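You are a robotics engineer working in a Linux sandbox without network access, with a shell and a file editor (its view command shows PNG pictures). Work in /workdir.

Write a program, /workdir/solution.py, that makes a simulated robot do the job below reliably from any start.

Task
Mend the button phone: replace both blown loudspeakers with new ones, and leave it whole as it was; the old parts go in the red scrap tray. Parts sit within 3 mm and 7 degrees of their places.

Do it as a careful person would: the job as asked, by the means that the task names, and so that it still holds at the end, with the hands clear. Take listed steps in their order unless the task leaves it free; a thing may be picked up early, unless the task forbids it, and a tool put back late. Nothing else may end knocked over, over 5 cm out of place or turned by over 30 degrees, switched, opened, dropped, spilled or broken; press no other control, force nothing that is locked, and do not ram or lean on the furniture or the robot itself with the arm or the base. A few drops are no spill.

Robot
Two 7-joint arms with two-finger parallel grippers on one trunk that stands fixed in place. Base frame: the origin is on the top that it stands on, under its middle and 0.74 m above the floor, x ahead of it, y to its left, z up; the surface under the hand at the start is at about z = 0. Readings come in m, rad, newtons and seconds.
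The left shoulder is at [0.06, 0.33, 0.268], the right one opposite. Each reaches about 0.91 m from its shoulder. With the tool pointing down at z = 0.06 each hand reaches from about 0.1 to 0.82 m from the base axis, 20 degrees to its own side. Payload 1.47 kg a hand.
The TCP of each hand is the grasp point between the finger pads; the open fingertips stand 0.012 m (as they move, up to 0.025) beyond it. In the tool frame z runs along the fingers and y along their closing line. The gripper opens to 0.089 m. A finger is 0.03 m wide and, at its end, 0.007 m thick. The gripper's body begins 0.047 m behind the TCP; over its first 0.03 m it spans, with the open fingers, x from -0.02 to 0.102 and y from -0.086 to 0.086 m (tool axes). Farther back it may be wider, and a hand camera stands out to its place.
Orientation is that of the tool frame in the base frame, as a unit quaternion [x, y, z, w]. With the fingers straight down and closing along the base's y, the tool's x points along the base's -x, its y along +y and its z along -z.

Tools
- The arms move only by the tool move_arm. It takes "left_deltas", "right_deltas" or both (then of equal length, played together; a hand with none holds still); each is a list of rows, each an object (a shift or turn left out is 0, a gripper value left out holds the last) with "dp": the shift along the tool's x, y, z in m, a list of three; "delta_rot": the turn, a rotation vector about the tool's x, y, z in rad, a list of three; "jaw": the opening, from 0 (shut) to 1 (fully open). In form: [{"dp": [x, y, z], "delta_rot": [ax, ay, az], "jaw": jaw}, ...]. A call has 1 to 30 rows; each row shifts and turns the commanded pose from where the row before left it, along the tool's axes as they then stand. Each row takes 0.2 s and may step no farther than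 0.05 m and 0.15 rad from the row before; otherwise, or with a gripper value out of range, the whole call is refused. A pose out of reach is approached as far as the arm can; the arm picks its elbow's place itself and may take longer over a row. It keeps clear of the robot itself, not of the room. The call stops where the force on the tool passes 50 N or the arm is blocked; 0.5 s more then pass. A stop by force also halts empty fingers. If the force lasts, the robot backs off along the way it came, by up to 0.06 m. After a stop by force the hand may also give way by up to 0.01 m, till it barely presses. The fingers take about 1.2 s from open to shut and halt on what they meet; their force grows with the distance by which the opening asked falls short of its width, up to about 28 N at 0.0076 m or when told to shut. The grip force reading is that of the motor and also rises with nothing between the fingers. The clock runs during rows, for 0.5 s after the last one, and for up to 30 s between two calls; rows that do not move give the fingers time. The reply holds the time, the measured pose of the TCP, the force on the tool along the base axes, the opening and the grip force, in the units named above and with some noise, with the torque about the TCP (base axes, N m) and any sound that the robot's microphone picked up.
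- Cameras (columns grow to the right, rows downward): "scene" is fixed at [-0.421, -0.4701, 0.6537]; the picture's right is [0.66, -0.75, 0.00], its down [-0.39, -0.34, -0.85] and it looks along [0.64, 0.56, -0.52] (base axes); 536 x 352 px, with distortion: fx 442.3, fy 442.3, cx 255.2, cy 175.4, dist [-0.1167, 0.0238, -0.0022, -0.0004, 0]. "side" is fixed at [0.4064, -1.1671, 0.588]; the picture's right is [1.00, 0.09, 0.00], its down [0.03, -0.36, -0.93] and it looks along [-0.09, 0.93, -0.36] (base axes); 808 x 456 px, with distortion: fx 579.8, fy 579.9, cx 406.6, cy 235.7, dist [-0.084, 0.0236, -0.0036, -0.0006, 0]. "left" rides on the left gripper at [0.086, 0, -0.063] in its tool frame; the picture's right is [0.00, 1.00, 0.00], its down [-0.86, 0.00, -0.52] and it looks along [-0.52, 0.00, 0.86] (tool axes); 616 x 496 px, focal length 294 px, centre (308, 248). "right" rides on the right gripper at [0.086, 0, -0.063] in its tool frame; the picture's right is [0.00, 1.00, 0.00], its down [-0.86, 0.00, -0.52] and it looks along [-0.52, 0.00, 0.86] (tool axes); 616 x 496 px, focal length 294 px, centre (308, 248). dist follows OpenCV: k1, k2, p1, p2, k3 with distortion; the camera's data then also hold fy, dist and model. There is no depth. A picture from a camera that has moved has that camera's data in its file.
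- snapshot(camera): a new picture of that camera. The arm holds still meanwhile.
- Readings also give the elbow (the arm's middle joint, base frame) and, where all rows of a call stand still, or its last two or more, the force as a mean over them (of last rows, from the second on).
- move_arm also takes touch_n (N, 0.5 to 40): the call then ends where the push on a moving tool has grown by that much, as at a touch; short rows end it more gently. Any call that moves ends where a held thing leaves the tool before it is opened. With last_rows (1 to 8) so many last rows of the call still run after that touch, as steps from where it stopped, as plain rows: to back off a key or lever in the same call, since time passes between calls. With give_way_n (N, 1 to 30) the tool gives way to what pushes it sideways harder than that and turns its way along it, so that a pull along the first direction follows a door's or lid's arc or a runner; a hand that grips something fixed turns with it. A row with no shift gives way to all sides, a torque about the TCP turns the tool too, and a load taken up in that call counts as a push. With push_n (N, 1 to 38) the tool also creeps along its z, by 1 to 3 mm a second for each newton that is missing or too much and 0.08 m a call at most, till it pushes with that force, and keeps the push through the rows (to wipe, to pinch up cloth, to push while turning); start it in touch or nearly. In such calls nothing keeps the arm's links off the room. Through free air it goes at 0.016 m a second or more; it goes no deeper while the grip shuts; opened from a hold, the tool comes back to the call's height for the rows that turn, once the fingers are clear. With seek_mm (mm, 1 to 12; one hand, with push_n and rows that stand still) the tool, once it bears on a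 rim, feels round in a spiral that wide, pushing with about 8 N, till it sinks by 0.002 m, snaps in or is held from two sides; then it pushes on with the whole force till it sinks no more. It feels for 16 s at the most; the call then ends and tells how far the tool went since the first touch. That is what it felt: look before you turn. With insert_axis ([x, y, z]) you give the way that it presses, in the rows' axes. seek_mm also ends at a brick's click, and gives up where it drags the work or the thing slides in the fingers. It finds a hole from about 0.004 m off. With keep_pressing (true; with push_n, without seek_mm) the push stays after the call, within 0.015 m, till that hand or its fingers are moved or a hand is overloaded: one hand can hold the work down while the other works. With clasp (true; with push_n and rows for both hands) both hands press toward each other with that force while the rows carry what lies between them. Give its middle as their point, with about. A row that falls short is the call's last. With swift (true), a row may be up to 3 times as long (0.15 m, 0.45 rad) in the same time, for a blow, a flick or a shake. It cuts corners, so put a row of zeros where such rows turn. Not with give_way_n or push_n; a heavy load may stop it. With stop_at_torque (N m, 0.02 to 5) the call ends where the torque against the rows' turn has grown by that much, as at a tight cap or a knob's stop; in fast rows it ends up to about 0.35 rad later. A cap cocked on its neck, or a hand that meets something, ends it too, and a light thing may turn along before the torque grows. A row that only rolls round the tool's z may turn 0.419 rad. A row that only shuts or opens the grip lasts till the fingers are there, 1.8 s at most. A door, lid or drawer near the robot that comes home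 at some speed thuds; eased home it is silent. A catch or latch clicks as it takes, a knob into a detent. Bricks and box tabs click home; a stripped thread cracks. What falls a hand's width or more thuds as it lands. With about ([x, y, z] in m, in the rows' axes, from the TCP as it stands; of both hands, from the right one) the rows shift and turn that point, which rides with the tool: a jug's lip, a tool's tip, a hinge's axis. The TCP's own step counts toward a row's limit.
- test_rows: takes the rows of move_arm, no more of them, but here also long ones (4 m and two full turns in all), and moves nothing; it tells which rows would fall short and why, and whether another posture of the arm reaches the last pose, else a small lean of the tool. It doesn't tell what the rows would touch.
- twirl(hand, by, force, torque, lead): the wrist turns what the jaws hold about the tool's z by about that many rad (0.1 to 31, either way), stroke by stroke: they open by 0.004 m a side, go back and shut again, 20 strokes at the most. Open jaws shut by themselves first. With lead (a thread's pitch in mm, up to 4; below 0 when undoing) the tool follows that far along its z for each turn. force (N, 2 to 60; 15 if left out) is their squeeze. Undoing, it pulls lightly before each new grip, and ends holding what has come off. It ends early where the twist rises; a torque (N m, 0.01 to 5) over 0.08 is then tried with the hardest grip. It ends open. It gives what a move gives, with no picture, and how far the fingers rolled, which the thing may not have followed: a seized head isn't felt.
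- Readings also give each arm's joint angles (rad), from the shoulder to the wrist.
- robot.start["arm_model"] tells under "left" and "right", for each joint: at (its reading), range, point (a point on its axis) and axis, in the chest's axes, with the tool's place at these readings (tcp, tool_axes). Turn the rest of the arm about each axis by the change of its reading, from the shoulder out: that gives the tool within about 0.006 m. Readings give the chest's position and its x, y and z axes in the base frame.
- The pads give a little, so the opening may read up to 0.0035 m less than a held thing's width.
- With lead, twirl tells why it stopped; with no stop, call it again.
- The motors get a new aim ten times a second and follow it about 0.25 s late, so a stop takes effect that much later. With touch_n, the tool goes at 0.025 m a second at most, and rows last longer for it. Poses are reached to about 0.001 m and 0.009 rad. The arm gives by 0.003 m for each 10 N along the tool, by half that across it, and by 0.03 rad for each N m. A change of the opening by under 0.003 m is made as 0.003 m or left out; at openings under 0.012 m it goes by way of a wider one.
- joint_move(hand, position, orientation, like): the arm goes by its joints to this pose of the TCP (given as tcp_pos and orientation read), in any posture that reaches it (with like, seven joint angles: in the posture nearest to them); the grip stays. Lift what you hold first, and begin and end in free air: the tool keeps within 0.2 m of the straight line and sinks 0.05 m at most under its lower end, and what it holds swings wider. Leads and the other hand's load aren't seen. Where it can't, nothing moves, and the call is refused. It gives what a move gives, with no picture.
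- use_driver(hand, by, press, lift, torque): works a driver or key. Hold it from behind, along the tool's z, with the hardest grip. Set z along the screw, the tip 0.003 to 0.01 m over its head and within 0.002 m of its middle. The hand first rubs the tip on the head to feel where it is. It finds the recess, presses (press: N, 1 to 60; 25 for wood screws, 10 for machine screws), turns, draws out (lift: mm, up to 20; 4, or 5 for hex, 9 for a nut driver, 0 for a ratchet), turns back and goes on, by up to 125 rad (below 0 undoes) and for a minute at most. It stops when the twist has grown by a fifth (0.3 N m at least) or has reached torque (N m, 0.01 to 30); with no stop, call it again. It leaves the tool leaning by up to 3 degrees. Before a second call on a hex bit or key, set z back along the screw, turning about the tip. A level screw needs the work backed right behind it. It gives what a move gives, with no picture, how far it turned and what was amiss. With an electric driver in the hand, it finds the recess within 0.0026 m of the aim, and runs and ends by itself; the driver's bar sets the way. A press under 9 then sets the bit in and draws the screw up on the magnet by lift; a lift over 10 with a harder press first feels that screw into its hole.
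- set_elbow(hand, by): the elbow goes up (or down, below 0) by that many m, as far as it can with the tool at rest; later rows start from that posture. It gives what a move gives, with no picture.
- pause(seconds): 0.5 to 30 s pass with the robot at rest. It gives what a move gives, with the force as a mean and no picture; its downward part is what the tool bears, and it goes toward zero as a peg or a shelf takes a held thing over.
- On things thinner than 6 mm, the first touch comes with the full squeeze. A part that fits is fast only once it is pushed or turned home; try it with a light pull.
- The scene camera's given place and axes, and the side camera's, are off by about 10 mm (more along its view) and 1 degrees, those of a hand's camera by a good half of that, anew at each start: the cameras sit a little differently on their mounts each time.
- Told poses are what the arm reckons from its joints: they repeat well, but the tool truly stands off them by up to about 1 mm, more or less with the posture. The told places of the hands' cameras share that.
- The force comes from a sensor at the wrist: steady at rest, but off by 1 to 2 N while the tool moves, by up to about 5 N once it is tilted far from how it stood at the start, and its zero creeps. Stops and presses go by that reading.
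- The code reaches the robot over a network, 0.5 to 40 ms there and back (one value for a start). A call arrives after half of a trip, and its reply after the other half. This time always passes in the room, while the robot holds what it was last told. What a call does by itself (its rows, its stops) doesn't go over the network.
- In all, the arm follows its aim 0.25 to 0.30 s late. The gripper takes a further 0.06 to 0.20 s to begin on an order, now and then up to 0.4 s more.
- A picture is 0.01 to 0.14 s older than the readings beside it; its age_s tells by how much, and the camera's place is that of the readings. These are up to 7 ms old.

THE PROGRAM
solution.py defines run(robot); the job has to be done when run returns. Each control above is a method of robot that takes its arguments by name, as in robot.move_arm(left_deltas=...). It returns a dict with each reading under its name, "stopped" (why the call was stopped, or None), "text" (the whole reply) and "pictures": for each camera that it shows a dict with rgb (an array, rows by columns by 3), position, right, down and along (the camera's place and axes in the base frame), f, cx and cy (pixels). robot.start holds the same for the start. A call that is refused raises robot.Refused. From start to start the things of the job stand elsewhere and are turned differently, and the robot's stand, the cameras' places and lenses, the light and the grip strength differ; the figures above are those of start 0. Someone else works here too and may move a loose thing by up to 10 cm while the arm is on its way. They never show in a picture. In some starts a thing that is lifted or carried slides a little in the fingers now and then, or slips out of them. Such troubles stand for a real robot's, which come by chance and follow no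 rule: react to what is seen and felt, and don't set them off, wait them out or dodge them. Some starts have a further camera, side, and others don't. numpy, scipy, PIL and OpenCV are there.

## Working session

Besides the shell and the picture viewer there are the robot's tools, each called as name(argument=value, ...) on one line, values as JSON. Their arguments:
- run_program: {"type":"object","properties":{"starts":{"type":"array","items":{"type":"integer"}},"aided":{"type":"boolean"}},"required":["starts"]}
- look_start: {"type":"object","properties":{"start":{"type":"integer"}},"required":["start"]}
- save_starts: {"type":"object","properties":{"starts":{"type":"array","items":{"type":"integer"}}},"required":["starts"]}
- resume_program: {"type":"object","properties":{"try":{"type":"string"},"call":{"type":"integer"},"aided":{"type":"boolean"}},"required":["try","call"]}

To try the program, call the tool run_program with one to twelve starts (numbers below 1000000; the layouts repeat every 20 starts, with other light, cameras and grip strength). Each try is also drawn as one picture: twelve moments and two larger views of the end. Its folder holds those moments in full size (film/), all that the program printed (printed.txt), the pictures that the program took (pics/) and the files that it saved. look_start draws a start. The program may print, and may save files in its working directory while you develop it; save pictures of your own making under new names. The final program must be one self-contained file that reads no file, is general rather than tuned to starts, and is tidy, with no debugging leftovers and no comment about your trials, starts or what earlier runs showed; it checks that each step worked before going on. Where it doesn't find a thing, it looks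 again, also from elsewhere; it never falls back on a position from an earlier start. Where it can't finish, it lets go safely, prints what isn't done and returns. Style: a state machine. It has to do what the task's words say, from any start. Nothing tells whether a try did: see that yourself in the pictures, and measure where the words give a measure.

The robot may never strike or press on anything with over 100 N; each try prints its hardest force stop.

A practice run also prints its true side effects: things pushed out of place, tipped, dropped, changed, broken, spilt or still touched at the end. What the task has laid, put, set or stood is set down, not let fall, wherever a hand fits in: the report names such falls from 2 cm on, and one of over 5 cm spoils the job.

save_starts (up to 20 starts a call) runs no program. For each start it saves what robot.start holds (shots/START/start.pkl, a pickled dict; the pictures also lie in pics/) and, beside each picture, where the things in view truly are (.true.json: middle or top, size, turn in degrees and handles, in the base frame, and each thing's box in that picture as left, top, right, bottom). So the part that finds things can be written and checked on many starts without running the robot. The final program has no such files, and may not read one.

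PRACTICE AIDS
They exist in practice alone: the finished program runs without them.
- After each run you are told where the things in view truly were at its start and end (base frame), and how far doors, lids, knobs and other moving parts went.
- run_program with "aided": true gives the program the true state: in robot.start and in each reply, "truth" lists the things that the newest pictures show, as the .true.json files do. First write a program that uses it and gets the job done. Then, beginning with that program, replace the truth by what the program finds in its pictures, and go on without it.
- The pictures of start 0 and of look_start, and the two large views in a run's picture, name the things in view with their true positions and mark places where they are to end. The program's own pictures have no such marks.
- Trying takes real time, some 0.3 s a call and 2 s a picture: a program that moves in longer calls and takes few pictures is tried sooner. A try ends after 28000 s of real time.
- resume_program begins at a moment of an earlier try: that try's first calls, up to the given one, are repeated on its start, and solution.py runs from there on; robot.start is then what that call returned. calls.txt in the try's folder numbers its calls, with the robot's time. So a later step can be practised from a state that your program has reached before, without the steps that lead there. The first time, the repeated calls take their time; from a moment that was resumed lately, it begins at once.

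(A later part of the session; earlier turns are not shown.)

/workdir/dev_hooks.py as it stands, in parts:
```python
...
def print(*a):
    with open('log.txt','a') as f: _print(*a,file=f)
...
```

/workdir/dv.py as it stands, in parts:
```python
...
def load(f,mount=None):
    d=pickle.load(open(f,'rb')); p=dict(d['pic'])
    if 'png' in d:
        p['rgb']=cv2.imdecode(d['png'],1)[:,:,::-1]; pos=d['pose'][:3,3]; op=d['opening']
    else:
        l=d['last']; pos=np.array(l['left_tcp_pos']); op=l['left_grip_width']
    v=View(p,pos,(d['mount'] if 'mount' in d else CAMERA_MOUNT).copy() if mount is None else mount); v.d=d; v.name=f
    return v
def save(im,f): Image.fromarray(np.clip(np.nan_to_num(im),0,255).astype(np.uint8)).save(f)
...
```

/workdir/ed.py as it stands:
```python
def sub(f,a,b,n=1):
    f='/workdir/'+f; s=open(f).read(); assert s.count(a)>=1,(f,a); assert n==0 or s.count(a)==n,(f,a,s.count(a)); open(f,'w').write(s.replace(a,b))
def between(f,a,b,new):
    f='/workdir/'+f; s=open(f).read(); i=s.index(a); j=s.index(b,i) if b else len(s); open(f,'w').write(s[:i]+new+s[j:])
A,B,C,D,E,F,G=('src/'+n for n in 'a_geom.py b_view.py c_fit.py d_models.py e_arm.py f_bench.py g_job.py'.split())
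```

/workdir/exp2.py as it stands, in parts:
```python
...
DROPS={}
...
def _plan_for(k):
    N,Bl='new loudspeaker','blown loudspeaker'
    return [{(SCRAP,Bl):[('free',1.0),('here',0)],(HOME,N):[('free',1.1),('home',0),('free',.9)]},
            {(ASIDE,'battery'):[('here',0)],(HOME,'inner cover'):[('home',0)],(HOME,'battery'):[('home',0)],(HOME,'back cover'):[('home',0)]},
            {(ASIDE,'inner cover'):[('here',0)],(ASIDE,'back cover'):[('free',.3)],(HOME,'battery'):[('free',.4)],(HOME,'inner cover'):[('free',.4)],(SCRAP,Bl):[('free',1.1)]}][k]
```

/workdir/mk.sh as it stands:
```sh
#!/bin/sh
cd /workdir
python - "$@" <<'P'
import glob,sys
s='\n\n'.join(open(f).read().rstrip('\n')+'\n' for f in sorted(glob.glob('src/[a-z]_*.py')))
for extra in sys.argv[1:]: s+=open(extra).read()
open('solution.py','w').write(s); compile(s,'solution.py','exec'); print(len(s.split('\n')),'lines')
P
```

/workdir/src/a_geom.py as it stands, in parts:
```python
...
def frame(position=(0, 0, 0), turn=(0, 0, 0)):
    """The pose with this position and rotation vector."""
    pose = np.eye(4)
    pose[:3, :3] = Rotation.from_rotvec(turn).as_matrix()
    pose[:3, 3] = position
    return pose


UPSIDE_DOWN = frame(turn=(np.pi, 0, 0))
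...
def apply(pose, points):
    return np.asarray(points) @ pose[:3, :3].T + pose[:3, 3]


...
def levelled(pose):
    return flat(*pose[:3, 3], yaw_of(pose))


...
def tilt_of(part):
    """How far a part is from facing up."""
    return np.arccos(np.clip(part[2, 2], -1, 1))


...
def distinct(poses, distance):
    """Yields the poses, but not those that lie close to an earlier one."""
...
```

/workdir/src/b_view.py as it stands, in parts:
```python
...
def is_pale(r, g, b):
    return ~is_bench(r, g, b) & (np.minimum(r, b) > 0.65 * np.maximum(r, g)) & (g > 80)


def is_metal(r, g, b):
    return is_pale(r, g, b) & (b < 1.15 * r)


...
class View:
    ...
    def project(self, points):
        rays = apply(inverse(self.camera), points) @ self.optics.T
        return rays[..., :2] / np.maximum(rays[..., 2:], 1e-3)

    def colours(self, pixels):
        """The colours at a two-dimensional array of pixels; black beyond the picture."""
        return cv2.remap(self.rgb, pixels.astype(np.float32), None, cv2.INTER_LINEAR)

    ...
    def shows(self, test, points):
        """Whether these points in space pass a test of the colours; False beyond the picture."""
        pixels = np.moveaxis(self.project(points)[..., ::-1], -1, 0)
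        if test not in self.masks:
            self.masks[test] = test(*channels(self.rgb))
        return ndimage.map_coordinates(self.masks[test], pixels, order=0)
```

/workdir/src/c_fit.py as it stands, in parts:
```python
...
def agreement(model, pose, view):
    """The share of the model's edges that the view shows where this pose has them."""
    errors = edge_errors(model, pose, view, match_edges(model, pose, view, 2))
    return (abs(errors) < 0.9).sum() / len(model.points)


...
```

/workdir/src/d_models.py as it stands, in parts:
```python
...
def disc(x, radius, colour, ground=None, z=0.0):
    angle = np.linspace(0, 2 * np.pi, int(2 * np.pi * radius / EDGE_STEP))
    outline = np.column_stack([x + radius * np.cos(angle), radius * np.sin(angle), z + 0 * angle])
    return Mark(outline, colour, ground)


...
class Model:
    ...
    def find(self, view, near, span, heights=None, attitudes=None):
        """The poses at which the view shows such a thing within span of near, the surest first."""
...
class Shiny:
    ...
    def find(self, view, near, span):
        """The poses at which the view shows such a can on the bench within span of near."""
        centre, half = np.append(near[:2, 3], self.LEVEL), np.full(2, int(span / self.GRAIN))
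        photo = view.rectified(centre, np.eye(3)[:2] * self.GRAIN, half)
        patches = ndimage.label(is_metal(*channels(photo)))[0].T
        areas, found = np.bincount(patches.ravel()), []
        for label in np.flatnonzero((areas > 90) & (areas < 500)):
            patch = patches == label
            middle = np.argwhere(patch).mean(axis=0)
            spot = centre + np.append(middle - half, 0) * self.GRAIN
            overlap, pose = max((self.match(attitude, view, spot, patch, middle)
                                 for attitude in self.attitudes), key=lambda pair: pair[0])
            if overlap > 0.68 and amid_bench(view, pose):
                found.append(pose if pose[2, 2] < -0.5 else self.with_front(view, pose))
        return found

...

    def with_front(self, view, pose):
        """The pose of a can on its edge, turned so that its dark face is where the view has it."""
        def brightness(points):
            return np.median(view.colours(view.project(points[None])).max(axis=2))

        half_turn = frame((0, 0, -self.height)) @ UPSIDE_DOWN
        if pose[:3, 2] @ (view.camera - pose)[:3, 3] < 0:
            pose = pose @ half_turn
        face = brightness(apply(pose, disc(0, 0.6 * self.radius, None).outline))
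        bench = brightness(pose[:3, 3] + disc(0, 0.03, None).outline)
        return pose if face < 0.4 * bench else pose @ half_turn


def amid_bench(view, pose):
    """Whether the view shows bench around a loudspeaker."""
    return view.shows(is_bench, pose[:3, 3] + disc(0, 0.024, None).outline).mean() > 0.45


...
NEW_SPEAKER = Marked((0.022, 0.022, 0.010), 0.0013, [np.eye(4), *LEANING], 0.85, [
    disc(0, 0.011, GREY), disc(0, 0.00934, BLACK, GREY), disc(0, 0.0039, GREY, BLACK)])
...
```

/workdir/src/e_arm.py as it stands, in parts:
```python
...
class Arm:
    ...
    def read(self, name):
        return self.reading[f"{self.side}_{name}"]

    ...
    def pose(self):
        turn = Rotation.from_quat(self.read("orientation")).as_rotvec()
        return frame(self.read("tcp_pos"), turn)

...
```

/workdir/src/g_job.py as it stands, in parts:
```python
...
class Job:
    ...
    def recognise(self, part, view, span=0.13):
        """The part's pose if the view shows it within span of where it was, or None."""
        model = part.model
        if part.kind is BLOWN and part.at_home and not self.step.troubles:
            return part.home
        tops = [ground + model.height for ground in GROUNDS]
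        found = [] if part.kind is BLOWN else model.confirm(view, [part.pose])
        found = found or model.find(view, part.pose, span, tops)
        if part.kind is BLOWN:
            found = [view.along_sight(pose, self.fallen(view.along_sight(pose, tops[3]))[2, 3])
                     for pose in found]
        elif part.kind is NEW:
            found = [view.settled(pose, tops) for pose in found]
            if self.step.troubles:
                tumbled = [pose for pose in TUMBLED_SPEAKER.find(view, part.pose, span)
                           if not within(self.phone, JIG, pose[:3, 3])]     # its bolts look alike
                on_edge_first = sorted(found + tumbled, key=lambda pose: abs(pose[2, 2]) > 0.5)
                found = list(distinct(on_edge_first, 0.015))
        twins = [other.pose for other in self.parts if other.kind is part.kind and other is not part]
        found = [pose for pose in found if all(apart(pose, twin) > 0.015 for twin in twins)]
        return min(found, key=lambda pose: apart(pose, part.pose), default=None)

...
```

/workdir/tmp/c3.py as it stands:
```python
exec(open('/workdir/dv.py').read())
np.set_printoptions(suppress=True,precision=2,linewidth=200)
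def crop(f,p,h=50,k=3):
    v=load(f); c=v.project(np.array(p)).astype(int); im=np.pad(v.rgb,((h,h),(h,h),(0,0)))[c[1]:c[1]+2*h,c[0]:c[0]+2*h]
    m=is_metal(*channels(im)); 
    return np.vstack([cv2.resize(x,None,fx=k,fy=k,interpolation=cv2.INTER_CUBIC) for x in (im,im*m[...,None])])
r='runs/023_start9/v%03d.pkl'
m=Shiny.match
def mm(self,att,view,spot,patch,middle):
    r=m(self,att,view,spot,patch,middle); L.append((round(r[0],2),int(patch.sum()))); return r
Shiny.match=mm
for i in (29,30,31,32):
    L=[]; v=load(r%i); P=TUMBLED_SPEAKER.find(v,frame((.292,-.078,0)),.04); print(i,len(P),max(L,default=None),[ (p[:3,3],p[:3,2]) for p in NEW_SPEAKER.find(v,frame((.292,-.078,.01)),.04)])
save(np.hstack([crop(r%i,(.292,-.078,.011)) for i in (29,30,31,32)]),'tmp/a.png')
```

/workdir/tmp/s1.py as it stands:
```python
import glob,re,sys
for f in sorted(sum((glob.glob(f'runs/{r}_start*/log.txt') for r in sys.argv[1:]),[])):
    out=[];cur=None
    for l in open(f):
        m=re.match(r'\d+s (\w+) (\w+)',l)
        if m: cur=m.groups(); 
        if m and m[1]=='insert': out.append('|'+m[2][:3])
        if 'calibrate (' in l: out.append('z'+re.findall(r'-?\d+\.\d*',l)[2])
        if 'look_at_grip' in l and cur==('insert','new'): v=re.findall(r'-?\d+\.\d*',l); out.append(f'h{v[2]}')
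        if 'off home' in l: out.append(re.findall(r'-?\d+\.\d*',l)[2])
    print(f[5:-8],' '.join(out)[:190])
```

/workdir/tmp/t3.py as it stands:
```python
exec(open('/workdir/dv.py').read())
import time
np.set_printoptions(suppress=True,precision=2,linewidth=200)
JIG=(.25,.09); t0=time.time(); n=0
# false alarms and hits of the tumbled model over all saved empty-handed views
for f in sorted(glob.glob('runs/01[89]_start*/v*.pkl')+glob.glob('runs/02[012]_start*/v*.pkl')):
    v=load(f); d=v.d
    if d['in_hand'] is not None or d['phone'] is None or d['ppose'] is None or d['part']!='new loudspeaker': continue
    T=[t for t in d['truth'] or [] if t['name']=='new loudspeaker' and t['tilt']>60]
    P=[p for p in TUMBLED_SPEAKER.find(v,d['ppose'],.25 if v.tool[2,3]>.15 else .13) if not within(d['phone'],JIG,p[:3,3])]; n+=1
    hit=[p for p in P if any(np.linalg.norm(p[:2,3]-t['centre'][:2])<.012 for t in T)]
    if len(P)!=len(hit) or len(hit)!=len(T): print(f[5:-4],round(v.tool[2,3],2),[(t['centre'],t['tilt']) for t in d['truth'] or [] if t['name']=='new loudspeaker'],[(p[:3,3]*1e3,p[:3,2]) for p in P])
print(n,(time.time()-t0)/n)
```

View /workdir/tmp/a.png

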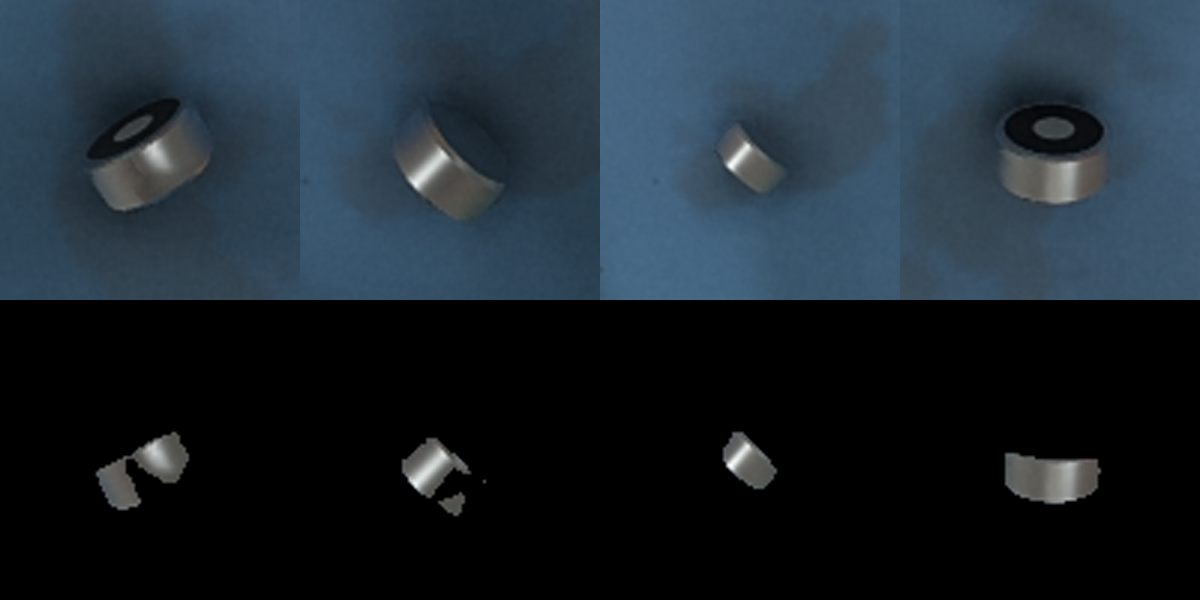

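```bash
cd /workdir && python - <<'E'
from ed import *
sub(B,"    return is_pale(r, g, b) & (b < 1.15 * r)","    return (b < 1.15 * r) & (b > 0.65 * np.maximum(r, g)) & (g > 60)")
E
sed -i "s/02\[012\]_start/02[0123]_start/" tmp/t3.py && python tmp/t3.py && python tmp/c3.py
cat > tmp/k1.py <<'E'
DROPS.update(_plan_for(1))
E
./mk.sh dev_hooks.py exp2.py tmp/k1.py
```

```text
018_start2/v053 0.09 [([0.276, 0.024, 0.005], 0), ([0.337, 0.189, 0.005], 0)] [(array([275.89,  23.98,   0.  ]), array([ 0., -0., -1.]))]
019_start13/v023 0.09 [([0.391, -0.107, 0.005], 0), ([0.308, 0.01, 0.005], 0)] [(array([308.21,   9.11,   0.  ]), array([ 0., -0., -1.]))]
019_start13/v026 0.33 [([0.312, -0.032, 0.011], 90), ([0.308, 0.01, 0.005], 0)] [(array([312.08, -27.8 ,  11.  ]), array([0.34, 0.94, 0.  ])), (array([307.91,   8.86,   0.  ]), array([ 0., -0., -1.]))]
019_start13/v029 0.35 [([0.312, -0.032, 0.011], 90), ([0.308, 0.01, 0.005], 0)] [(array([308.87, -37.17,  11.  ]), array([-0.17, -0.98, -0.  ])), (array([306.41,   9.35,   0.  ]), array([ 0., -0., -1.]))]
019_start13/v030 0.35 [([0.312, -0.032, 0.011], 90), ([0.308, 0.01, 0.005], 0)] [(array([308.68, -37.19,  11.  ]), array([-0.34, -0.94, -0.  ])), (array([306.68,   9.06,   0.  ]), array([ 0., -0., -1.]))]
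019_start13/v032 0.35 [([0.312, -0.032, 0.011], 90), ([0.308, 0.01, 0.005], 0)] [(array([311.7 , -27.96,  11.  ]), array([0.34, 0.94, 0.  ])), (array([305.54,   9.15,   0.  ]), array([ 0., -0., -1.]))]
019_start13/v039 0.35 [([0.312, -0.032, 0.011], 90), ([0.308, 0.01, 0.005], 0)] [(array([308.83, -37.08,  11.  ]), array([-0.17, -0.98, -0.  ])), (array([306.52,   8.88,   0.  ]), array([ 0., -0., -1.]))]
019_start13/v040 0.35 [([0.312, -0.032, 0.011], 90), ([0.308, 0.01, 0.005], 0)] [(array([307.5 , -37.09,  11.  ]), array([-0.34, -0.94, -0.  ])), (array([306.48,   8.91,   0.  ]), array([ 0., -0., -1.]))]
019_start13/v043 0.35 [([0.312, -0.032, 0.011], 90), ([0.308, 0.01, 0.005], 0)] [(array([312.1 , -27.41,  11.  ]), array([0.34, 0.94, 0.  ])), (array([306.82,  10.02,   0.  ]), array([ 0., -0., -1.]))]
019_start13/v049 0.35 [([0.312, -0.032, 0.011], 90), ([0.308, 0.01, 0.005], 0)] [(array([308.68, -36.94,  11.  ]), array([-0.34, -0.94, -0.  ])), (array([306.79,   9.  ,   0.  ]), array([ 0., -0., -1.]))]
019_start13/v050 0.35 [([0.312, -0.032, 0.011], 90), ([0.308, 0.01, 0.005], 0)] [(array([307.6 , -37.13,  11.  ]), array([-0.34, -0.94, -0.  ])), (array([306.31,   8.45,   0.  ]), array([ 0., -0., -1.]))]
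019_start13/v053 0.35 [([0.312, -0.032, 0.011], 90), ([0.308, 0.01, 0.005], 0)] [(array([312.37, -27.64,  11.  ]), array([0.34, 0.94, 0.  ])), (array([306.77,   9.74,   0.  ]), array([ 0., -0., -1.]))]
019_start13/v059 0.35 [([0.312, -0.032, 0.011], 90), ([0.308, 0.01, 0.005], 0)] [(array([308.89, -36.93,  11.  ]), array([-0.17, -0.98, -0.  ])), (array([306.67,   9.29,   0.  ]), array([ 0., -0., -1.]))]
019_start13/v060 0.35 [([0.312, -0.032, 0.011], 90), ([0.308, 0.01, 0.005], 0)] [(array([308.16, -37.57,  11.  ]), array([-0.34, -0.94, -0.  ])), (array([306.92,   8.74,   0.  ]), array([ 0., -0., -1.]))]
019_start13/v069 0.35 [([0.312, -0.032, 0.011], 90), ([0.308, 0.01, 0.005], 0)] [(array([308.4 , -36.27,  11.  ]), array([-0.34, -0.94, -0.  ])), (array([306.33,   9.64,   0.  ]), array([ 0., -0., -1.]))]
019_start13/v070 0.35 [([0.312, -0.032, 0.011], 90), ([0.308, 0.01, 0.005], 0)] [(array([307.7 , -37.58,  11.  ]), array([-0.34, -0.94, -0.  ])), (array([306.49,   8.4 ,   0.  ]), array([ 0., -0., -1.]))]
019_start13/v073 0.35 [([0.312, -0.032, 0.011], 90), ([0.308, 0.01, 0.005], 0)] [(array([312.31, -27.11,  11.  ]), array([0.5 , 0.87, 0.  ])), (array([306.16,  10.59,   0.  ]), array([ 0., -0., -1.]))]
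019_start13/v076 0.33 [([0.312, -0.032, 0.011], 90), ([0.308, 0.01, 0.005], 0)] [(array([311.72, -26.6 ,  11.  ]), array([0.17, 0.98, 0.  ])), (array([308.6,  10.2,   0. ]), array([ 0., -0., -1.]))]
019_start13/v079 0.35 [([0.312, -0.032, 0.011], 90), ([0.308, 0.01, 0.005], 0)] [(array([309.42, -36.94,  11.  ]), array([-0.17, -0.98, -0.  ])), (array([306.45,   9.35,   0.  ]), array([ 0., -0., -1.]))]
019_start13/v080 0.35 [([0.312, -0.032, 0.011], 90), ([0.308, 0.01, 0.005], 0)] [(array([307.76, -37.47,  11.  ]), array([-0.34, -0.94, -0.  ])), (array([306.7 ,   8.66,   0.  ]), array([ 0., -0., -1.]))]
019_start13/v083 0.35 [([0.312, -0.032, 0.011], 90), ([0.308, 0.01, 0.005], 0)] [(array([308.15, -35.9 ,  11.  ]), array([-0.34, -0.94, -0.  ])), (array([306.12,  10.38,   0.  ]), array([ 0., -0., -1.]))]
019_start13/v088 0.09 [([0.312, -0.032, 0.011], 90), ([0.308, 0.01, 0.005], 0)] [(array([312.59, -26.43,  11.  ]), array([0.34, 0.94, 0.  ])), (array([307.76,  11.14,   0.  ]), array([ 0., -0., -1.]))]
019_start13/v092 0.33 [([0.321, 0.196, 0.011], 90), ([0.308, 0.01, 0.005], 0)] [(array([306.13,  12.89,   0.  ]), array([ 0., -0., -1.])), (array([320.15, 191.52,  11.  ]), array([-0., -1., -0.]))]
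019_start13/v097 0.33 [([0.321, 0.196, 0.011], 90), ([0.308, 0.01, 0.005], 0)] [(array([306.22,  13.39,   0.  ]), array([ 0., -0., -1.])), (array([320.29, 191.66,  11.  ]), array([-0., -1., -0.]))]
019_start13/v098 0.35 [([0.321, 0.196, 0.011], 90), ([0.308, 0.01, 0.005], 0)] [(array([306.36,  10.13,   0.  ]), array([ 0., -0., -1.])), (array([320.06, 199.53,  11.  ]), array([-0.,  1.,  0.]))]
019_start13/v102 0.33 [([0.321, 0.196, 0.011], 90), ([0.308, 0.01, 0.005], 0)] [(array([305.57,  13.36,   0.  ]), array([ 0., -0., -1.])), (array([319.25, 191.31,  11.  ]), array([-0.17, -0.98, -0.  ]))]
019_start13/v107 0.33 [([0.321, 0.196, 0.011], 90), ([0.308, 0.01, 0.005], 0)] [(array([307.36,  12.4 ,   0.  ]), array([ 0., -0., -1.])), (array([321.33, 192.16,  11.  ]), array([-0., -1., -0.]))]
020_start0/v015 0.09 [([0.444, 0.129, 0.005], 0), ([0.397, 0.078, 0.005], 0)] [(array([398.77,  77.78,   0.  ]), array([ 0., -0., -1.])), (array([444.44, 128.26,   0.  ]), array([ 0., -0., -1.]))]
020_start0/v016 0.09 [([0.444, 0.129, 0.005], 0), ([0.397, 0.078, 0.005], 0)] [(array([398.33,  77.82,   0.  ]), array([ 0., -0., -1.])), (array([444.88, 128.56,   0.  ]), array([ 0., -0., -1.]))]
020_start0/v017 0.09 [([0.444, 0.129, 0.005], 0), ([0.397, 0.078, 0.005], 0)] [(array([397.86,  78.33,   0.  ]), array([ 0., -0., -1.])), (array([444.58, 128.7 ,   0.  ]), array([ 0., -0., -1.]))]
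020_start0/v026 0.09 [([0.36, 0.151, 0.005], 0), ([0.472, 0.026, 0.005], 0)] [(array([360.66, 151.34,   0.  ]), array([ 0., -0., -1.]))]
020_start0/v031 0.09 [([0.372, 0.212, 0.005], 0), ([0.472, 0.026, 0.005], 0)] [(array([372.35, 211.36,   0.  ]), array([ 0., -0., -1.]))]
020_start0/v032 0.09 [([0.372, 0.212, 0.005], 0), ([0.472, 0.026, 0.005], 0)] [(array([372.62, 211.95,   0.  ]), array([ 0., -0., -1.]))]
020_start0/v036 0.09 [([0.366, 0.252, 0.005], 0), ([0.472, 0.026, 0.005], 0)] [(array([366.95, 252.43,   0.  ]), array([ 0., -0., -1.]))]
020_start0/v040 0.09 [([0.276, 0.313, 0.005], 0), ([0.472, 0.026, 0.005], 0)] [(array([276.58, 312.36,   0.  ]), array([ 0., -0., -1.]))]
020_start0/v042 0.09 [([0.276, 0.313, 0.005], 0), ([0.472, 0.026, 0.005], 0)] [(array([276.64, 313.32,   0.  ]), array([ 0., -0., -1.]))]
020_start11/v015 0.09 [([0.356, 0.199, 0.005], 0), ([0.406, 0.128, 0.005], 0)] [(array([356.28, 199.74,   0.  ]), array([ 0., -0., -1.]))]
020_start11/v016 0.09 [([0.356, 0.199, 0.005], 0), ([0.406, 0.128, 0.005], 0)] [(array([356.14, 199.78,   0.  ]), array([ 0., -0., -1.]))]
020_start11/v027 0.09 [([0.356, 0.199, 0.005], 0), ([0.373, 0.103, 0.005], 0)] [(array([356.08, 200.12,   0.  ]), array([ 0., -0., -1.]))]
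021_start0/v013 0.09 [([0.442, 0.127, 0.005], 0), ([0.397, 0.078, 0.005], 0)] [(array([398.66,  77.97,   0.  ]), array([ 0., -0., -1.])), (array([443.06, 125.88,   0.  ]), array([ 0., -0., -1.]))]
021_start0/v015 0.09 [([0.442, 0.127, 0.005], 0), ([0.397, 0.078, 0.005], 0)] [(array([397.6 ,  77.95,   0.  ]), array([ 0., -0., -1.]))]
021_start0/v016 0.09 [([0.442, 0.127, 0.005], 0), ([0.397, 0.078, 0.005], 0)] [(array([398.23,  78.31,   0.  ]), array([ 0., -0., -1.])), (array([442.75, 126.16,   0.  ]), array([ 0., -0., -1.]))]
021_start0/v017 0.09 [([0.442, 0.127, 0.005], 0), ([0.397, 0.078, 0.005], 0)] [(array([398.42,  79.13,   0.  ]), array([ 0., -0., -1.])), (array([442.78, 127.31,   0.  ]), array([ 0., -0., -1.]))]
021_start0/v020 0.09 [([0.411, -0.014, 0.005], 0), ([0.397, 0.078, 0.005], 0)] [(array([411.36, -15.22,   0.  ]), array([ 0., -0., -1.])), (array([398.32,  76.95,   0.  ]), array([ 0., -0., -1.]))]
021_start0/v023 0.09 [([0.411, -0.014, 0.005], 0), ([0.397, 0.078, 0.005], 0)] [(array([411.5 , -15.17,   0.  ]), array([ 0., -0., -1.])), (array([398.49,  76.8 ,   0.  ]), array([ 0., -0., -1.]))]
021_start0/v024 0.09 [([0.411, -0.014, 0.005], 0), ([0.397, 0.078, 0.005], 0)] [(array([411.73, -14.61,   0.  ]), array([ 0., -0., -1.])), (array([398.53,  77.38,   0.  ]), array([ 0., -0., -1.]))]
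021_start0/v027 0.09 [([0.409, 0.163, 0.005], 0), ([0.397, 0.078, 0.005], 0)] [(array([398.  ,  78.74,   0.  ]), array([ 0., -0., -1.])), (array([409.78, 162.26,   0.  ]), array([ 0., -0., -1.]))]
021_start0/v029 0.09 [([0.409, 0.163, 0.005], 0), ([0.397, 0.078, 0.005], 0)] [(array([397.32,  78.01,   0.  ]), array([ 0., -0., -1.]))]
021_start0/v030 0.09 [([0.409, 0.163, 0.005], 0), ([0.397, 0.078, 0.005], 0)] [(array([398.02,  78.45,   0.  ]), array([ 0., -0., -1.])), (array([409.64, 162.29,   0.  ]), array([ 0., -0., -1.]))]
021_start0/v034 0.09 [([0.365, 0.152, 0.005], 0), ([0.397, 0.078, 0.005], 0)] [(array([397.78,  77.97,   0.  ]), array([ 0., -0., -1.])), (array([365.9 , 151.77,   0.  ]), array([ 0., -0., -1.]))]
021_start0/v037 0.09 [([0.365, 0.152, 0.005], 0), ([0.397, 0.078, 0.005], 0)] [(array([365.85, 151.77,   0.  ]), array([ 0., -0., -1.]))]
021_start0/v038 0.09 [([0.365, 0.152, 0.005], 0), ([0.397, 0.078, 0.005], 0)] [(array([365.53, 152.84,   0.  ]), array([ 0., -0., -1.]))]
021_start11/v013 0.09 [([0.356, 0.199, 0.005], 0), ([0.407, 0.128, 0.005], 0)] [(array([407.52, 128.57,   0.  ]), array([ 0., -0., -1.])), (array([356.83, 199.85,   0.  ]), array([ 0., -0., -1.]))]
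021_start11/v016 0.09 [([0.356, 0.199, 0.005], 0), ([0.407, 0.128, 0.005], 0)] [(array([356.77, 199.88,   0.  ]), array([ 0., -0., -1.]))]
021_start11/v019 0.09 [([0.356, 0.199, 0.005], 0), ([0.437, 0.194, 0.011], 90)] [(array([356.67, 200.04,   0.  ]), array([ 0., -0., -1.])), (array([438.3 , 199.12,  11.  ]), array([0.17, 0.98, 0.  ]))]
022_start0/v014 0.09 [([0.442, 0.143, 0.011], 90), ([0.397, 0.078, 0.005], 0)] [(array([397.94,  77.89,   0.  ]), array([ 0., -0., -1.])), (array([443.05, 147.28,  11.  ]), array([-0.,  1.,  0.]))]
022_start0/v016 0.09 [([0.442, 0.143, 0.011], 90), ([0.397, 0.078, 0.005], 0)] [(array([398.46,  77.94,   0.  ]), array([ 0., -0., -1.])), (array([443.  , 147.29,  11.  ]), array([-0.,  1.,  0.]))]
022_start0/v017 0.09 [([0.442, 0.143, 0.011], 90), ([0.397, 0.078, 0.005], 0)] [(array([398.66,  79.14,   0.  ]), array([ 0., -0., -1.])), (array([442.79, 148.36,  11.  ]), array([-0.,  1.,  0.]))]
022_start0/v020 0.09 [] [(array([408.78,   8.3 ,   0.  ]), array([ 0., -0., -1.]))]
022_start11/v014 0.09 [([0.356, 0.199, 0.005], 0), ([0.409, 0.141, 0.011], 90)] [(array([409.62, 146.35,  11.  ]), array([-0.,  1.,  0.])), (array([356.29, 199.2 ,   0.  ]), array([ 0., -0., -1.]))]
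022_start11/v016 0.09 [([0.356, 0.199, 0.005], 0), ([0.409, 0.141, 0.011], 90)] [(array([409.47, 146.77,  11.  ]), array([-0.,  1.,  0.])), (array([356.18, 199.54,   0.  ]), array([ 0., -0., -1.]))]
022_start11/v017 0.09 [([0.356, 0.199, 0.005], 0), ([0.409, 0.141, 0.011], 90)] [(array([408.86, 147.33,  11.  ]), array([-0.,  1.,  0.])), (array([356.73, 199.69,   0.  ]), array([ 0., -0., -1.]))]
022_start11/v018 0.09 [([0.356, 0.199, 0.005], 0), ([0.409, 0.141, 0.011], 90)] [(array([409.35, 147.92,  11.  ]), array([0., 1., 0.])), (array([356.34, 199.94,   0.  ]), array([ 0., -0., -1.]))]
022_start11/v020 0.09 [] [(array([356.34, 199.86,   0.  ]), array([ 0., -0., -1.])), (array([432.9 , 209.53,   0.  ]), array([ 0., -0., -1.]))]
023_start10/v025 0.09 [([0.186, 0.137, 0.005], 0), ([0.151, 0.094, 0.005], 0)] [(array([150.22,  94.76,   0.  ]), array([ 0., -0., -1.]))]
023_start10/v028 0.11 [([0.3, 0.017, 0.009], 31), ([0.151, 0.094, 0.005], 0)] [(array([150.61,  95.03,   0.  ]), array([ 0., -0., -1.]))]
023_start9/v035 0.11 [([0.153, 0.15, 0.005], 0), ([0.275, 0.111, 0.033], 0)] [(array([149.96,  13.57,  11.  ]), array([-1., -0., -0.]))]
290 0.04066063946691053
29 1 (np.float64(0.87), 174) [(array([ 0.29, -0.08,  0.01]), array([-0.54,  0.67,  0.51]))]
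30 1 (np.float64(0.86), 177) []
31 1 (np.float64(0.87), 159) []
32 1 (np.float64(0.87), 181) [(array([ 0.29, -0.08,  0.01]), array([-0.2 ,  0.43,  0.88]))]
1628 lines
```

```bash
cd /workdir && python - <<'E'
from ed import *
sub(D,'''                found.append(pose if pose[2, 2] < -0.5 else self.with_front(view, pose))
''','''                found += self.with_face(view, pose)
''')
between(D,'    def with_front','def amid_bench','''    def with_face(self, view, pose):
        """The pose with the dark face where the view has it; none if that face is on top."""
        def brightness(centre, radius):
            points = apply(centre, disc(0, radius, None).outline)
            return np.median(view.colours(view.project(points[None])).max(axis=2))

        turned = pose @ frame((0, 0, -self.height)) @ UPSIDE_DOWN
        near, far = sorted((pose, turned), key=lambda end: end[:3, 2] @ (end - view.camera)[:3, 3])
        ring = brightness(near, 0.6 * self.radius)
        if pose[2, 2] < -0.5:
            return [pose] if ring > 0.75 * brightness(near, 0.002) else []
        return [near if ring < 0.4 * brightness(levelled(near), 0.03) else far]


''')
sub(G,"""                on_edge_first = sorted(found + tumbled, key=lambda pose: abs(pose[2, 2]) > 0.5)
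                found = list(distinct(on_edge_first, 0.015))
""","""                found = list(distinct(tumbled + found, 0.015))
""")
E
python tmp/t3.py | cut -c1-200 | head; python tmp/c3.py; ./mk.sh dev_hooks.py exp2.py tmp/k1.py
```

```text
022_start0/v020 0.09 [] [(array([408.78,   8.3 ,   0.  ]), array([ 0., -0., -1.]))]
022_start11/v020 0.09 [] [(array([432.9 , 209.53,   0.  ]), array([ 0., -0., -1.]))]
023_start9/v035 0.11 [([0.153, 0.15, 0.005], 0), ([0.275, 0.111, 0.033], 0)] [(array([149.96,  13.57,  11.  ]), array([-1., -0., -0.]))]
290 0.039536481890185125
29 1 (np.float64(0.87), 174) [(array([ 0.29, -0.08,  0.01]), array([-0.54,  0.67,  0.51]))]
30 1 (np.float64(0.86), 177) []
31 1 (np.float64(0.87), 159) []
32 1 (np.float64(0.87), 181) [(array([ 0.29, -0.08,  0.01]), array([-0.2 ,  0.43,  0.88]))]
1628 lines
```

run_program(starts=[4,11,14], aided=true)

```text
start 4: the program ran to its end; ended at 410 s after 350 calls; force stops 0; side effects: none; picture: runs/024_start4/film.png
truly, at the start (base frame, m): new loudspeaker middle [0.44, -0.016, 0.005], turned -156.0 degrees; new loudspeaker middle [0.207, -0.018, 0.013], turned -41.0 degrees; button phone body middle [0.275, 0.16, 0.024], turned -90.0 degrees; green back cover middle [0.275, 0.16, 0.038], turned -90.0 degrees; red scrap tray top [0.275, -0.225, 0.004], turned -90.0 degrees; red scrap tray middle [0.275, -0.225, 0.013], turned -90.0 degrees; button phone leaflet middle [0.547, 0.257, 0.133], turned -88.0 degrees; spares board middle [0.2, -0.068, 0.004], turned -82.0 degrees
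truly, at the end (base frame, m): button phone body middle [0.275, 0.16, 0.024], turned -90.0 degrees; green back cover middle [0.275, 0.16, 0.038], turned -90.0 degrees; blown loudspeaker middle [0.269, -0.248, 0.009], turned -90.0 degrees; blown loudspeaker middle [0.269, -0.204, 0.009], turned -90.0 degrees; red scrap tray top [0.275, -0.225, 0.004], turned -90.0 degrees; button phone leaflet middle [0.547, 0.257, 0.133], turned -88.0 degrees; spares board middle [0.2, -0.068, 0.004], turned -82.0 degrees; mug middle [0.69, -0.46, 0.048], turned 50.0 degrees
real 1090s; done 10; ['trouble: the battery has slipped out', 'trouble: the inner cover has slipped out', 'trouble: the battery has slipped out', 'trouble: the back cover has slipped out']

start 11: the program ran to its end; ended at 368 s after 298 calls; force stops 0; side effects: none; picture: runs/024_start11/film.png
truly, at the start (base frame, m): new loudspeaker middle [0.356, 0.199, 0.005], turned 13.0 degrees; new loudspeaker middle [0.323, -0.024, 0.013], turned -29.0 degrees; button phone body middle [0.275, 0.16, 0.024], turned -90.0 degrees; green back cover middle [0.275, 0.16, 0.038], turned -90.0 degrees; red scrap tray top [0.275, -0.225, 0.004], turned -90.0 degrees; spares board middle [0.287, -0.063, 0.004], turned -90.0 degrees; button phone leaflet middle [0.605, 0.138, 0.133], turned -107.0 degrees; red scrap tray middle [0.275, -0.225, 0.013], turned -90.0 degrees
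truly, at the end (base frame, m): new loudspeaker middle [0.275, 0.209, 0.033], turned -3.0 degrees; new loudspeaker middle [0.275, 0.111, 0.033], turned -32.0 degrees; button phone body middle [0.275, 0.16, 0.024], turned -90.0 degrees; green back cover middle [0.275, 0.16, 0.038], turned -90.0 degrees; blown loudspeaker middle [0.286, -0.248, 0.009], turned -91.0 degrees; blown loudspeaker middle [0.286, -0.205, 0.009], turned -90.0 degrees; red scrap tray top [0.275, -0.225, 0.004], turned -90.0 degrees; spares board middle [0.287, -0.063, 0.004], turned -90.0 degrees; button phone leaflet middle [0.605, 0.138, 0.133], turned -107.0 degrees
real 984s; done 10; ['trouble: the battery has slipped out', 'trouble: the inner cover has slipped out', 'trouble: the battery has slipped out', 'trouble: the back cover has slipped out']

start 14: the program ran to its end; ended at 310 s after 233 calls; force stops 8, the hardest at 79 N; side effects: none; picture: runs/024_start14/film.png
truly, at the start (base frame, m): new loudspeaker middle [0.16, -0.091, 0.005], turned -159.0 degrees; new loudspeaker middle [0.423, -0.035, 0.009], turned -114.0 degrees; button phone body middle [0.275, 0.16, 0.024], turned -90.0 degrees; green back cover middle [0.275, 0.16, 0.038], turned -90.0 degrees; red scrap tray top [0.275, -0.225, 0.004], turned -90.0 degrees; button phone leaflet middle [0.629, 0.181, 0.133], turned -90.0 degrees; spares board middle [0.345, -0.017, 0.004], turned -61.0 degrees; red scrap tray middle [0.275, -0.225, 0.013], turned -90.0 degrees
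truly, at the end (base frame, m): new loudspeaker middle [0.275, 0.111, 0.033], turned -160.0 degrees; new loudspeaker middle [0.423, -0.036, 0.009], turned -114.0 degrees; thick phone battery middle [0.372, 0.16, 0.006], turned -90.0 degrees; button phone body middle [0.275, 0.16, 0.024], turned -90.0 degrees; grey inner cover middle [0.376, 0.28, 0.007], turned -90.0 degrees; green back cover middle [0.176, 0.147, 0.008], turned -90.0 degrees; blown loudspeaker middle [0.273, -0.251, 0.009], turned -89.0 degrees; blown loudspeaker middle [0.274, -0.205, 0.009], turned 15.0 degrees; red scrap tray top [0.275, -0.225, 0.004], turned -90.0 degrees; button phone leaflet middle [0.681, 0.186, 0.133], turned -99.0 degrees
real 835s; done 6; ['trouble: the battery has slipped out', 'trouble: the left hand did not arrive (stopped in row 8 (left hand): the held thing left t', 'trouble: the left hand did not arrive (stopped in row 4 (left hand): the force on the tool', 'trouble: the left hand did not arrive (stopped in row 5 (left hand): the force on the tool', 'trouble: the left hand did not arrive (stopped in row 5 (left hand): the force on the tool', 'trouble: the left hand did not arrive (stopped in row 5 (left hand): the force on the tool', 'trouble: the left hand did not arrive (stopped in row 5 (left hand): the force on the tool', 'trouble: the left hand did not arrive (stopped in row 5 (left hand): the force on the tool', 'trouble: the left hand did not arrive (stopped in row 5 (left hand): the force on the tool', 'trouble: the left hand did not arrive (stopped in row 5 (left hand): the force on the tool', 'NOT DONE: fit the new loudspeaker', 'NOT DONE: fit the inner cover']
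```

```bash
cd /workdir && sed -n '/done: fit the new/,$p' runs/024_start14/log.txt | sed -e 's/array(//g; s/loudspeaker//; s/  */ /g; s/\[ /[/g' | cut -c1-260 | head -40; python tmp/s1.py 024; grep -h feel_depth runs/024*/log.txt; ls runs/024_start14/film
```

```text
done: fit the new 
208s locate new left
 detour [[275. , 110.9, 107.5]), [275. , 110.9, 360. ]), [565.8, 488.2, 360. ]), [565.8, 488.2, 90. ])]
 look v029 [([0.275, 0.111, 0.033], -160.0, 0), ([0.423, -0.036, 0.009], -114.0, 27)]
 recognise None
218s seek new left
 look v030 [([0.275, 0.111, 0.033], -160.0, 0), ([0.423, -0.036, 0.009], -114.0, 27)]
 recognise None
 look v031 [([0.275, 0.111, 0.033], -160.0, 0), ([0.423, -0.036, 0.009], -114.0, 27)]
 recognise ([604.9, 333.1, 48.8, -28.3, 44.3, 153.2]), '', '')
 look v032 [([0.275, 0.111, 0.033], -160.0, 0), ([0.423, -0.036, 0.009], -114.0, 27)]
 recognise None
241s seek new left
 look v033 [([0.275, 0.111, 0.033], -160.0, 0), ([0.423, -0.036, 0.009], -114.0, 27)]
 recognise None
 look v034 [([0.275, 0.111, 0.033], -160.0, 0), ([0.423, -0.036, 0.009], -114.0, 27)]
 recognise None
 look v035 [([0.275, 0.111, 0.033], -160.0, 0), ([0.423, -0.036, 0.009], -114.0, 27)]
 recognise None
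 look v036 [([0.275, 0.111, 0.033], -160.0, 0), ([0.423, -0.036, 0.009], -114.0, 27)]
 recognise None
 look v037 [([0.275, 0.111, 0.033], -160.0, 0), ([0.423, -0.036, 0.009], -114.0, 27)]
 recognise None
 look v038 [([0.275, 0.111, 0.033], -160.0, 0), ([0.423, -0.036, 0.009], -114.0, 27)]
 recognise ([676.2, 336.6, 49.3, 8.5, -61.6, -31.6]), '', '')
 293.6 row 4 (left hand): the force on the tool passed its limit at 79 N (the readings are from after the stop); the commanded pose is now the measured one [679. 337.8 189.7] [-0.4, 0.4, 2.6] 0.076
trouble: the left hand did not arrive (stopped in row 4 (left hand): the force on the tool passed its limit at 79 N (the readings are from after the stop); the commanded pose is now the measured one)
294s recover new left
294s locate new left
 295.9 row 5 (left hand): the force on the tool passed its limit at 52 N (the readings are from after the stop); the commanded pose is now the measured one [684.5 335.7 184.8] [-2.2, 1.6, 4.4] 0.0704
trouble: the left hand did not arrive (stopped in row 5 (left hand): the force on the tool passed its limit at 52 N (the readings are from after the stop); the commanded pose is now the measured one)
296s recover new left
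297s locate new left
 298.1 row 5 (left hand): the force on the tool passed its limit at 58 N (the readings are from after the stop); the commanded pose is now the measured one [683.8 335.4 185. ] [-2.8, 1.4, 4.9] 0.0701
trouble: the left hand did not arrive (stopped in row 5 (left hand): the force on the tool passed its limit at 58 N (the readings are from after the stop); the commanded pose is now the measured one)
298s recover new left
299s locate new left
 300.4 row 5 (left hand): the force on the tool passed its limit at 65 N (the readings are from after the stop); the commanded pose is now the measured one [683.6 335.5 184.7] [-1.8, 2.3, 4.7] 0.0696
trouble: the left hand did not arrive (stopped in row 5 (left hand): the force on the tool passed its limit at 65 N (the readings are from after the stop); the commanded pose is now the measured one)
300s recover new left
024_start11 z45.5 |new h-18.9 3.8 1.8 2.2 2.5 -0.4 |new h-19.2 3.8 2. 1.9 2.3 -0.2 |inn 1.4 |bat -0.8 |bac 1.1
024_start14 z45.2 |new h-19.9 3.7 1.5 1.6 2.5 -0.2
024_start4 z46.8 |new h-17.9 4.2 2.3 1.7 2.3 1.7 h-17.9 4.1 2.3 2.2 2.2 1.8 h-17.7 4. 2.9 -0. |new h-18.1 3.8 1.8 2.3 2.5 1.7 h-18. 4. 1.9 1.9 2.3 1.2 h-17.8 4.1 2.3 -0.1 |inn 1.4 |bat 0.2 |bac 1.8
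    feel_depth [ -1.5  -0.  -20.2   0.2  -0.2  -0. ]
    feel_depth [ -1.4  -0.  -20.5  -0.3   0.1   0. ]
    feel_depth [ -1.2   0.1 -21.1   0.1  -0.4   0. ]
    feel_depth [ -0.9  -0.1 -19.6  -0.1  -0.9  -0. ]
    feel_depth [ -0.8  -0.1 -19.5  -0.1  -1.3  -0. ]
    feel_depth [ -0.7  -0.2 -19.3  -0.1  -2.6   0. ]
    feel_depth [ -0.5  -0.2 -19.4  -0.1  -0.2  -0. ]
    feel_depth [ -0.7  -0.2 -19.5  -0.   -1.2   0. ]
    feel_depth [ -0.6  -0.2 -19.4  -0.   -1.7   0. ]
00_0s.png
01_25s.png
02_44s.png
03_68s.png
04_86s.png
05_103s.png
06_122s.png
07_149s.png
08_178s.png
09_226s.png
10_274s.png
11_310s.png
```

View /workdir/runs/024_start14/film.png

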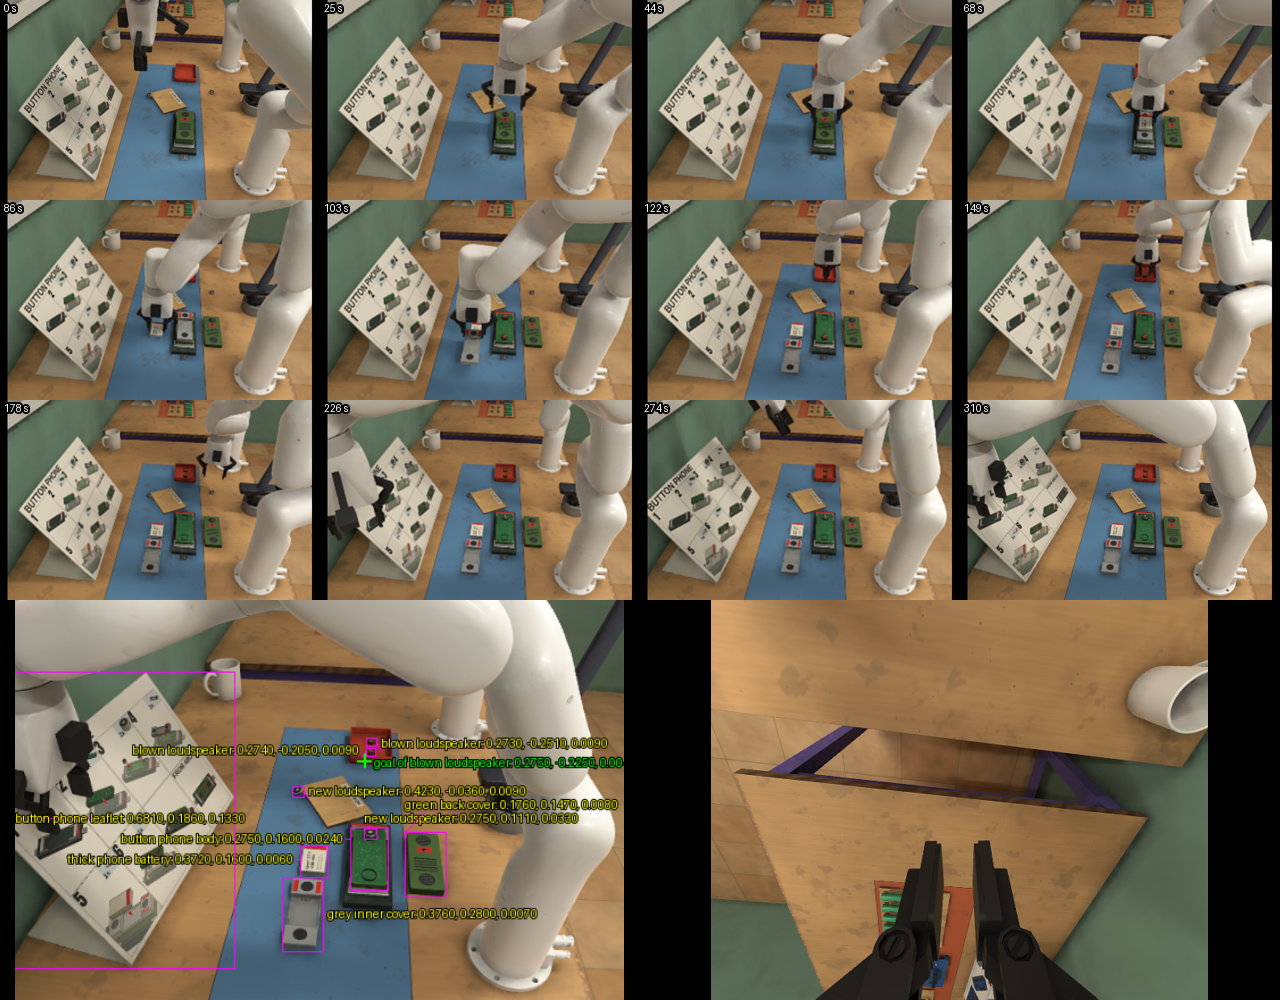

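```bash
cd /workdir && cat > tmp/c4.py <<'E'
exec(open('/workdir/dv.py').read())
np.set_printoptions(suppress=True,precision=3,linewidth=200)
ims=[]
for i in (1,2,3,4,31,38):
    v=load('runs/024_start14/v%03d.pkl'%i); im=np.ascontiguousarray(v.rgb)
    P=NEW_SPEAKER.find(v,v.camera,.45,[.01]) if i<5 else NEW_SPEAKER.find(v,v.d['ppose'],.25,[.01,.018,.026,.038,.052])
    for p in P:
        print(i,p[:3,3],round(np.degrees(tilt_of(p))),round(agreement(NEW_SPEAKER,p,v),2),view_ok:=v.shows(is_bench,p[:3,3]+disc(0,.024,None).outline).mean().round(2))
        cv2.circle(im,tuple(v.project(p[:3,3]).astype(int).tolist()),16,(0,255,0),1)
    ims.append(im)
save(np.vstack([np.hstack([ims[0],ims[1]]),np.hstack([ims[2],ims[4]])]),'tmp/a.png')
E
python tmp/c4.py
```

```text
1 [ 0.157 -0.117  0.004] 2 0.96 1.0
1 [0.564 0.487 0.016] 72 0.85 0.47
2 [ 0.156 -0.118  0.004] 3 1.0 1.0
2 [ 0.431 -0.058  0.009] 27 1.0 0.97
3 [ 0.154 -0.086  0.001] 1 1.0 1.0
3 [ 0.428 -0.026  0.002] 26 1.0 0.96
4 [ 0.154 -0.088  0.002] 1 1.0 1.0
4 [ 0.427 -0.027  0.002] 25 1.0 0.95
31 [0.605 0.333 0.049] 52 0.85 0.0
38 [0.695 0.361 0.023] 61 0.91 0.03
38 [0.676 0.337 0.049] 62 0.9 0.03
38 [0.685 0.349 0.037] 61 0.89 0.04
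```

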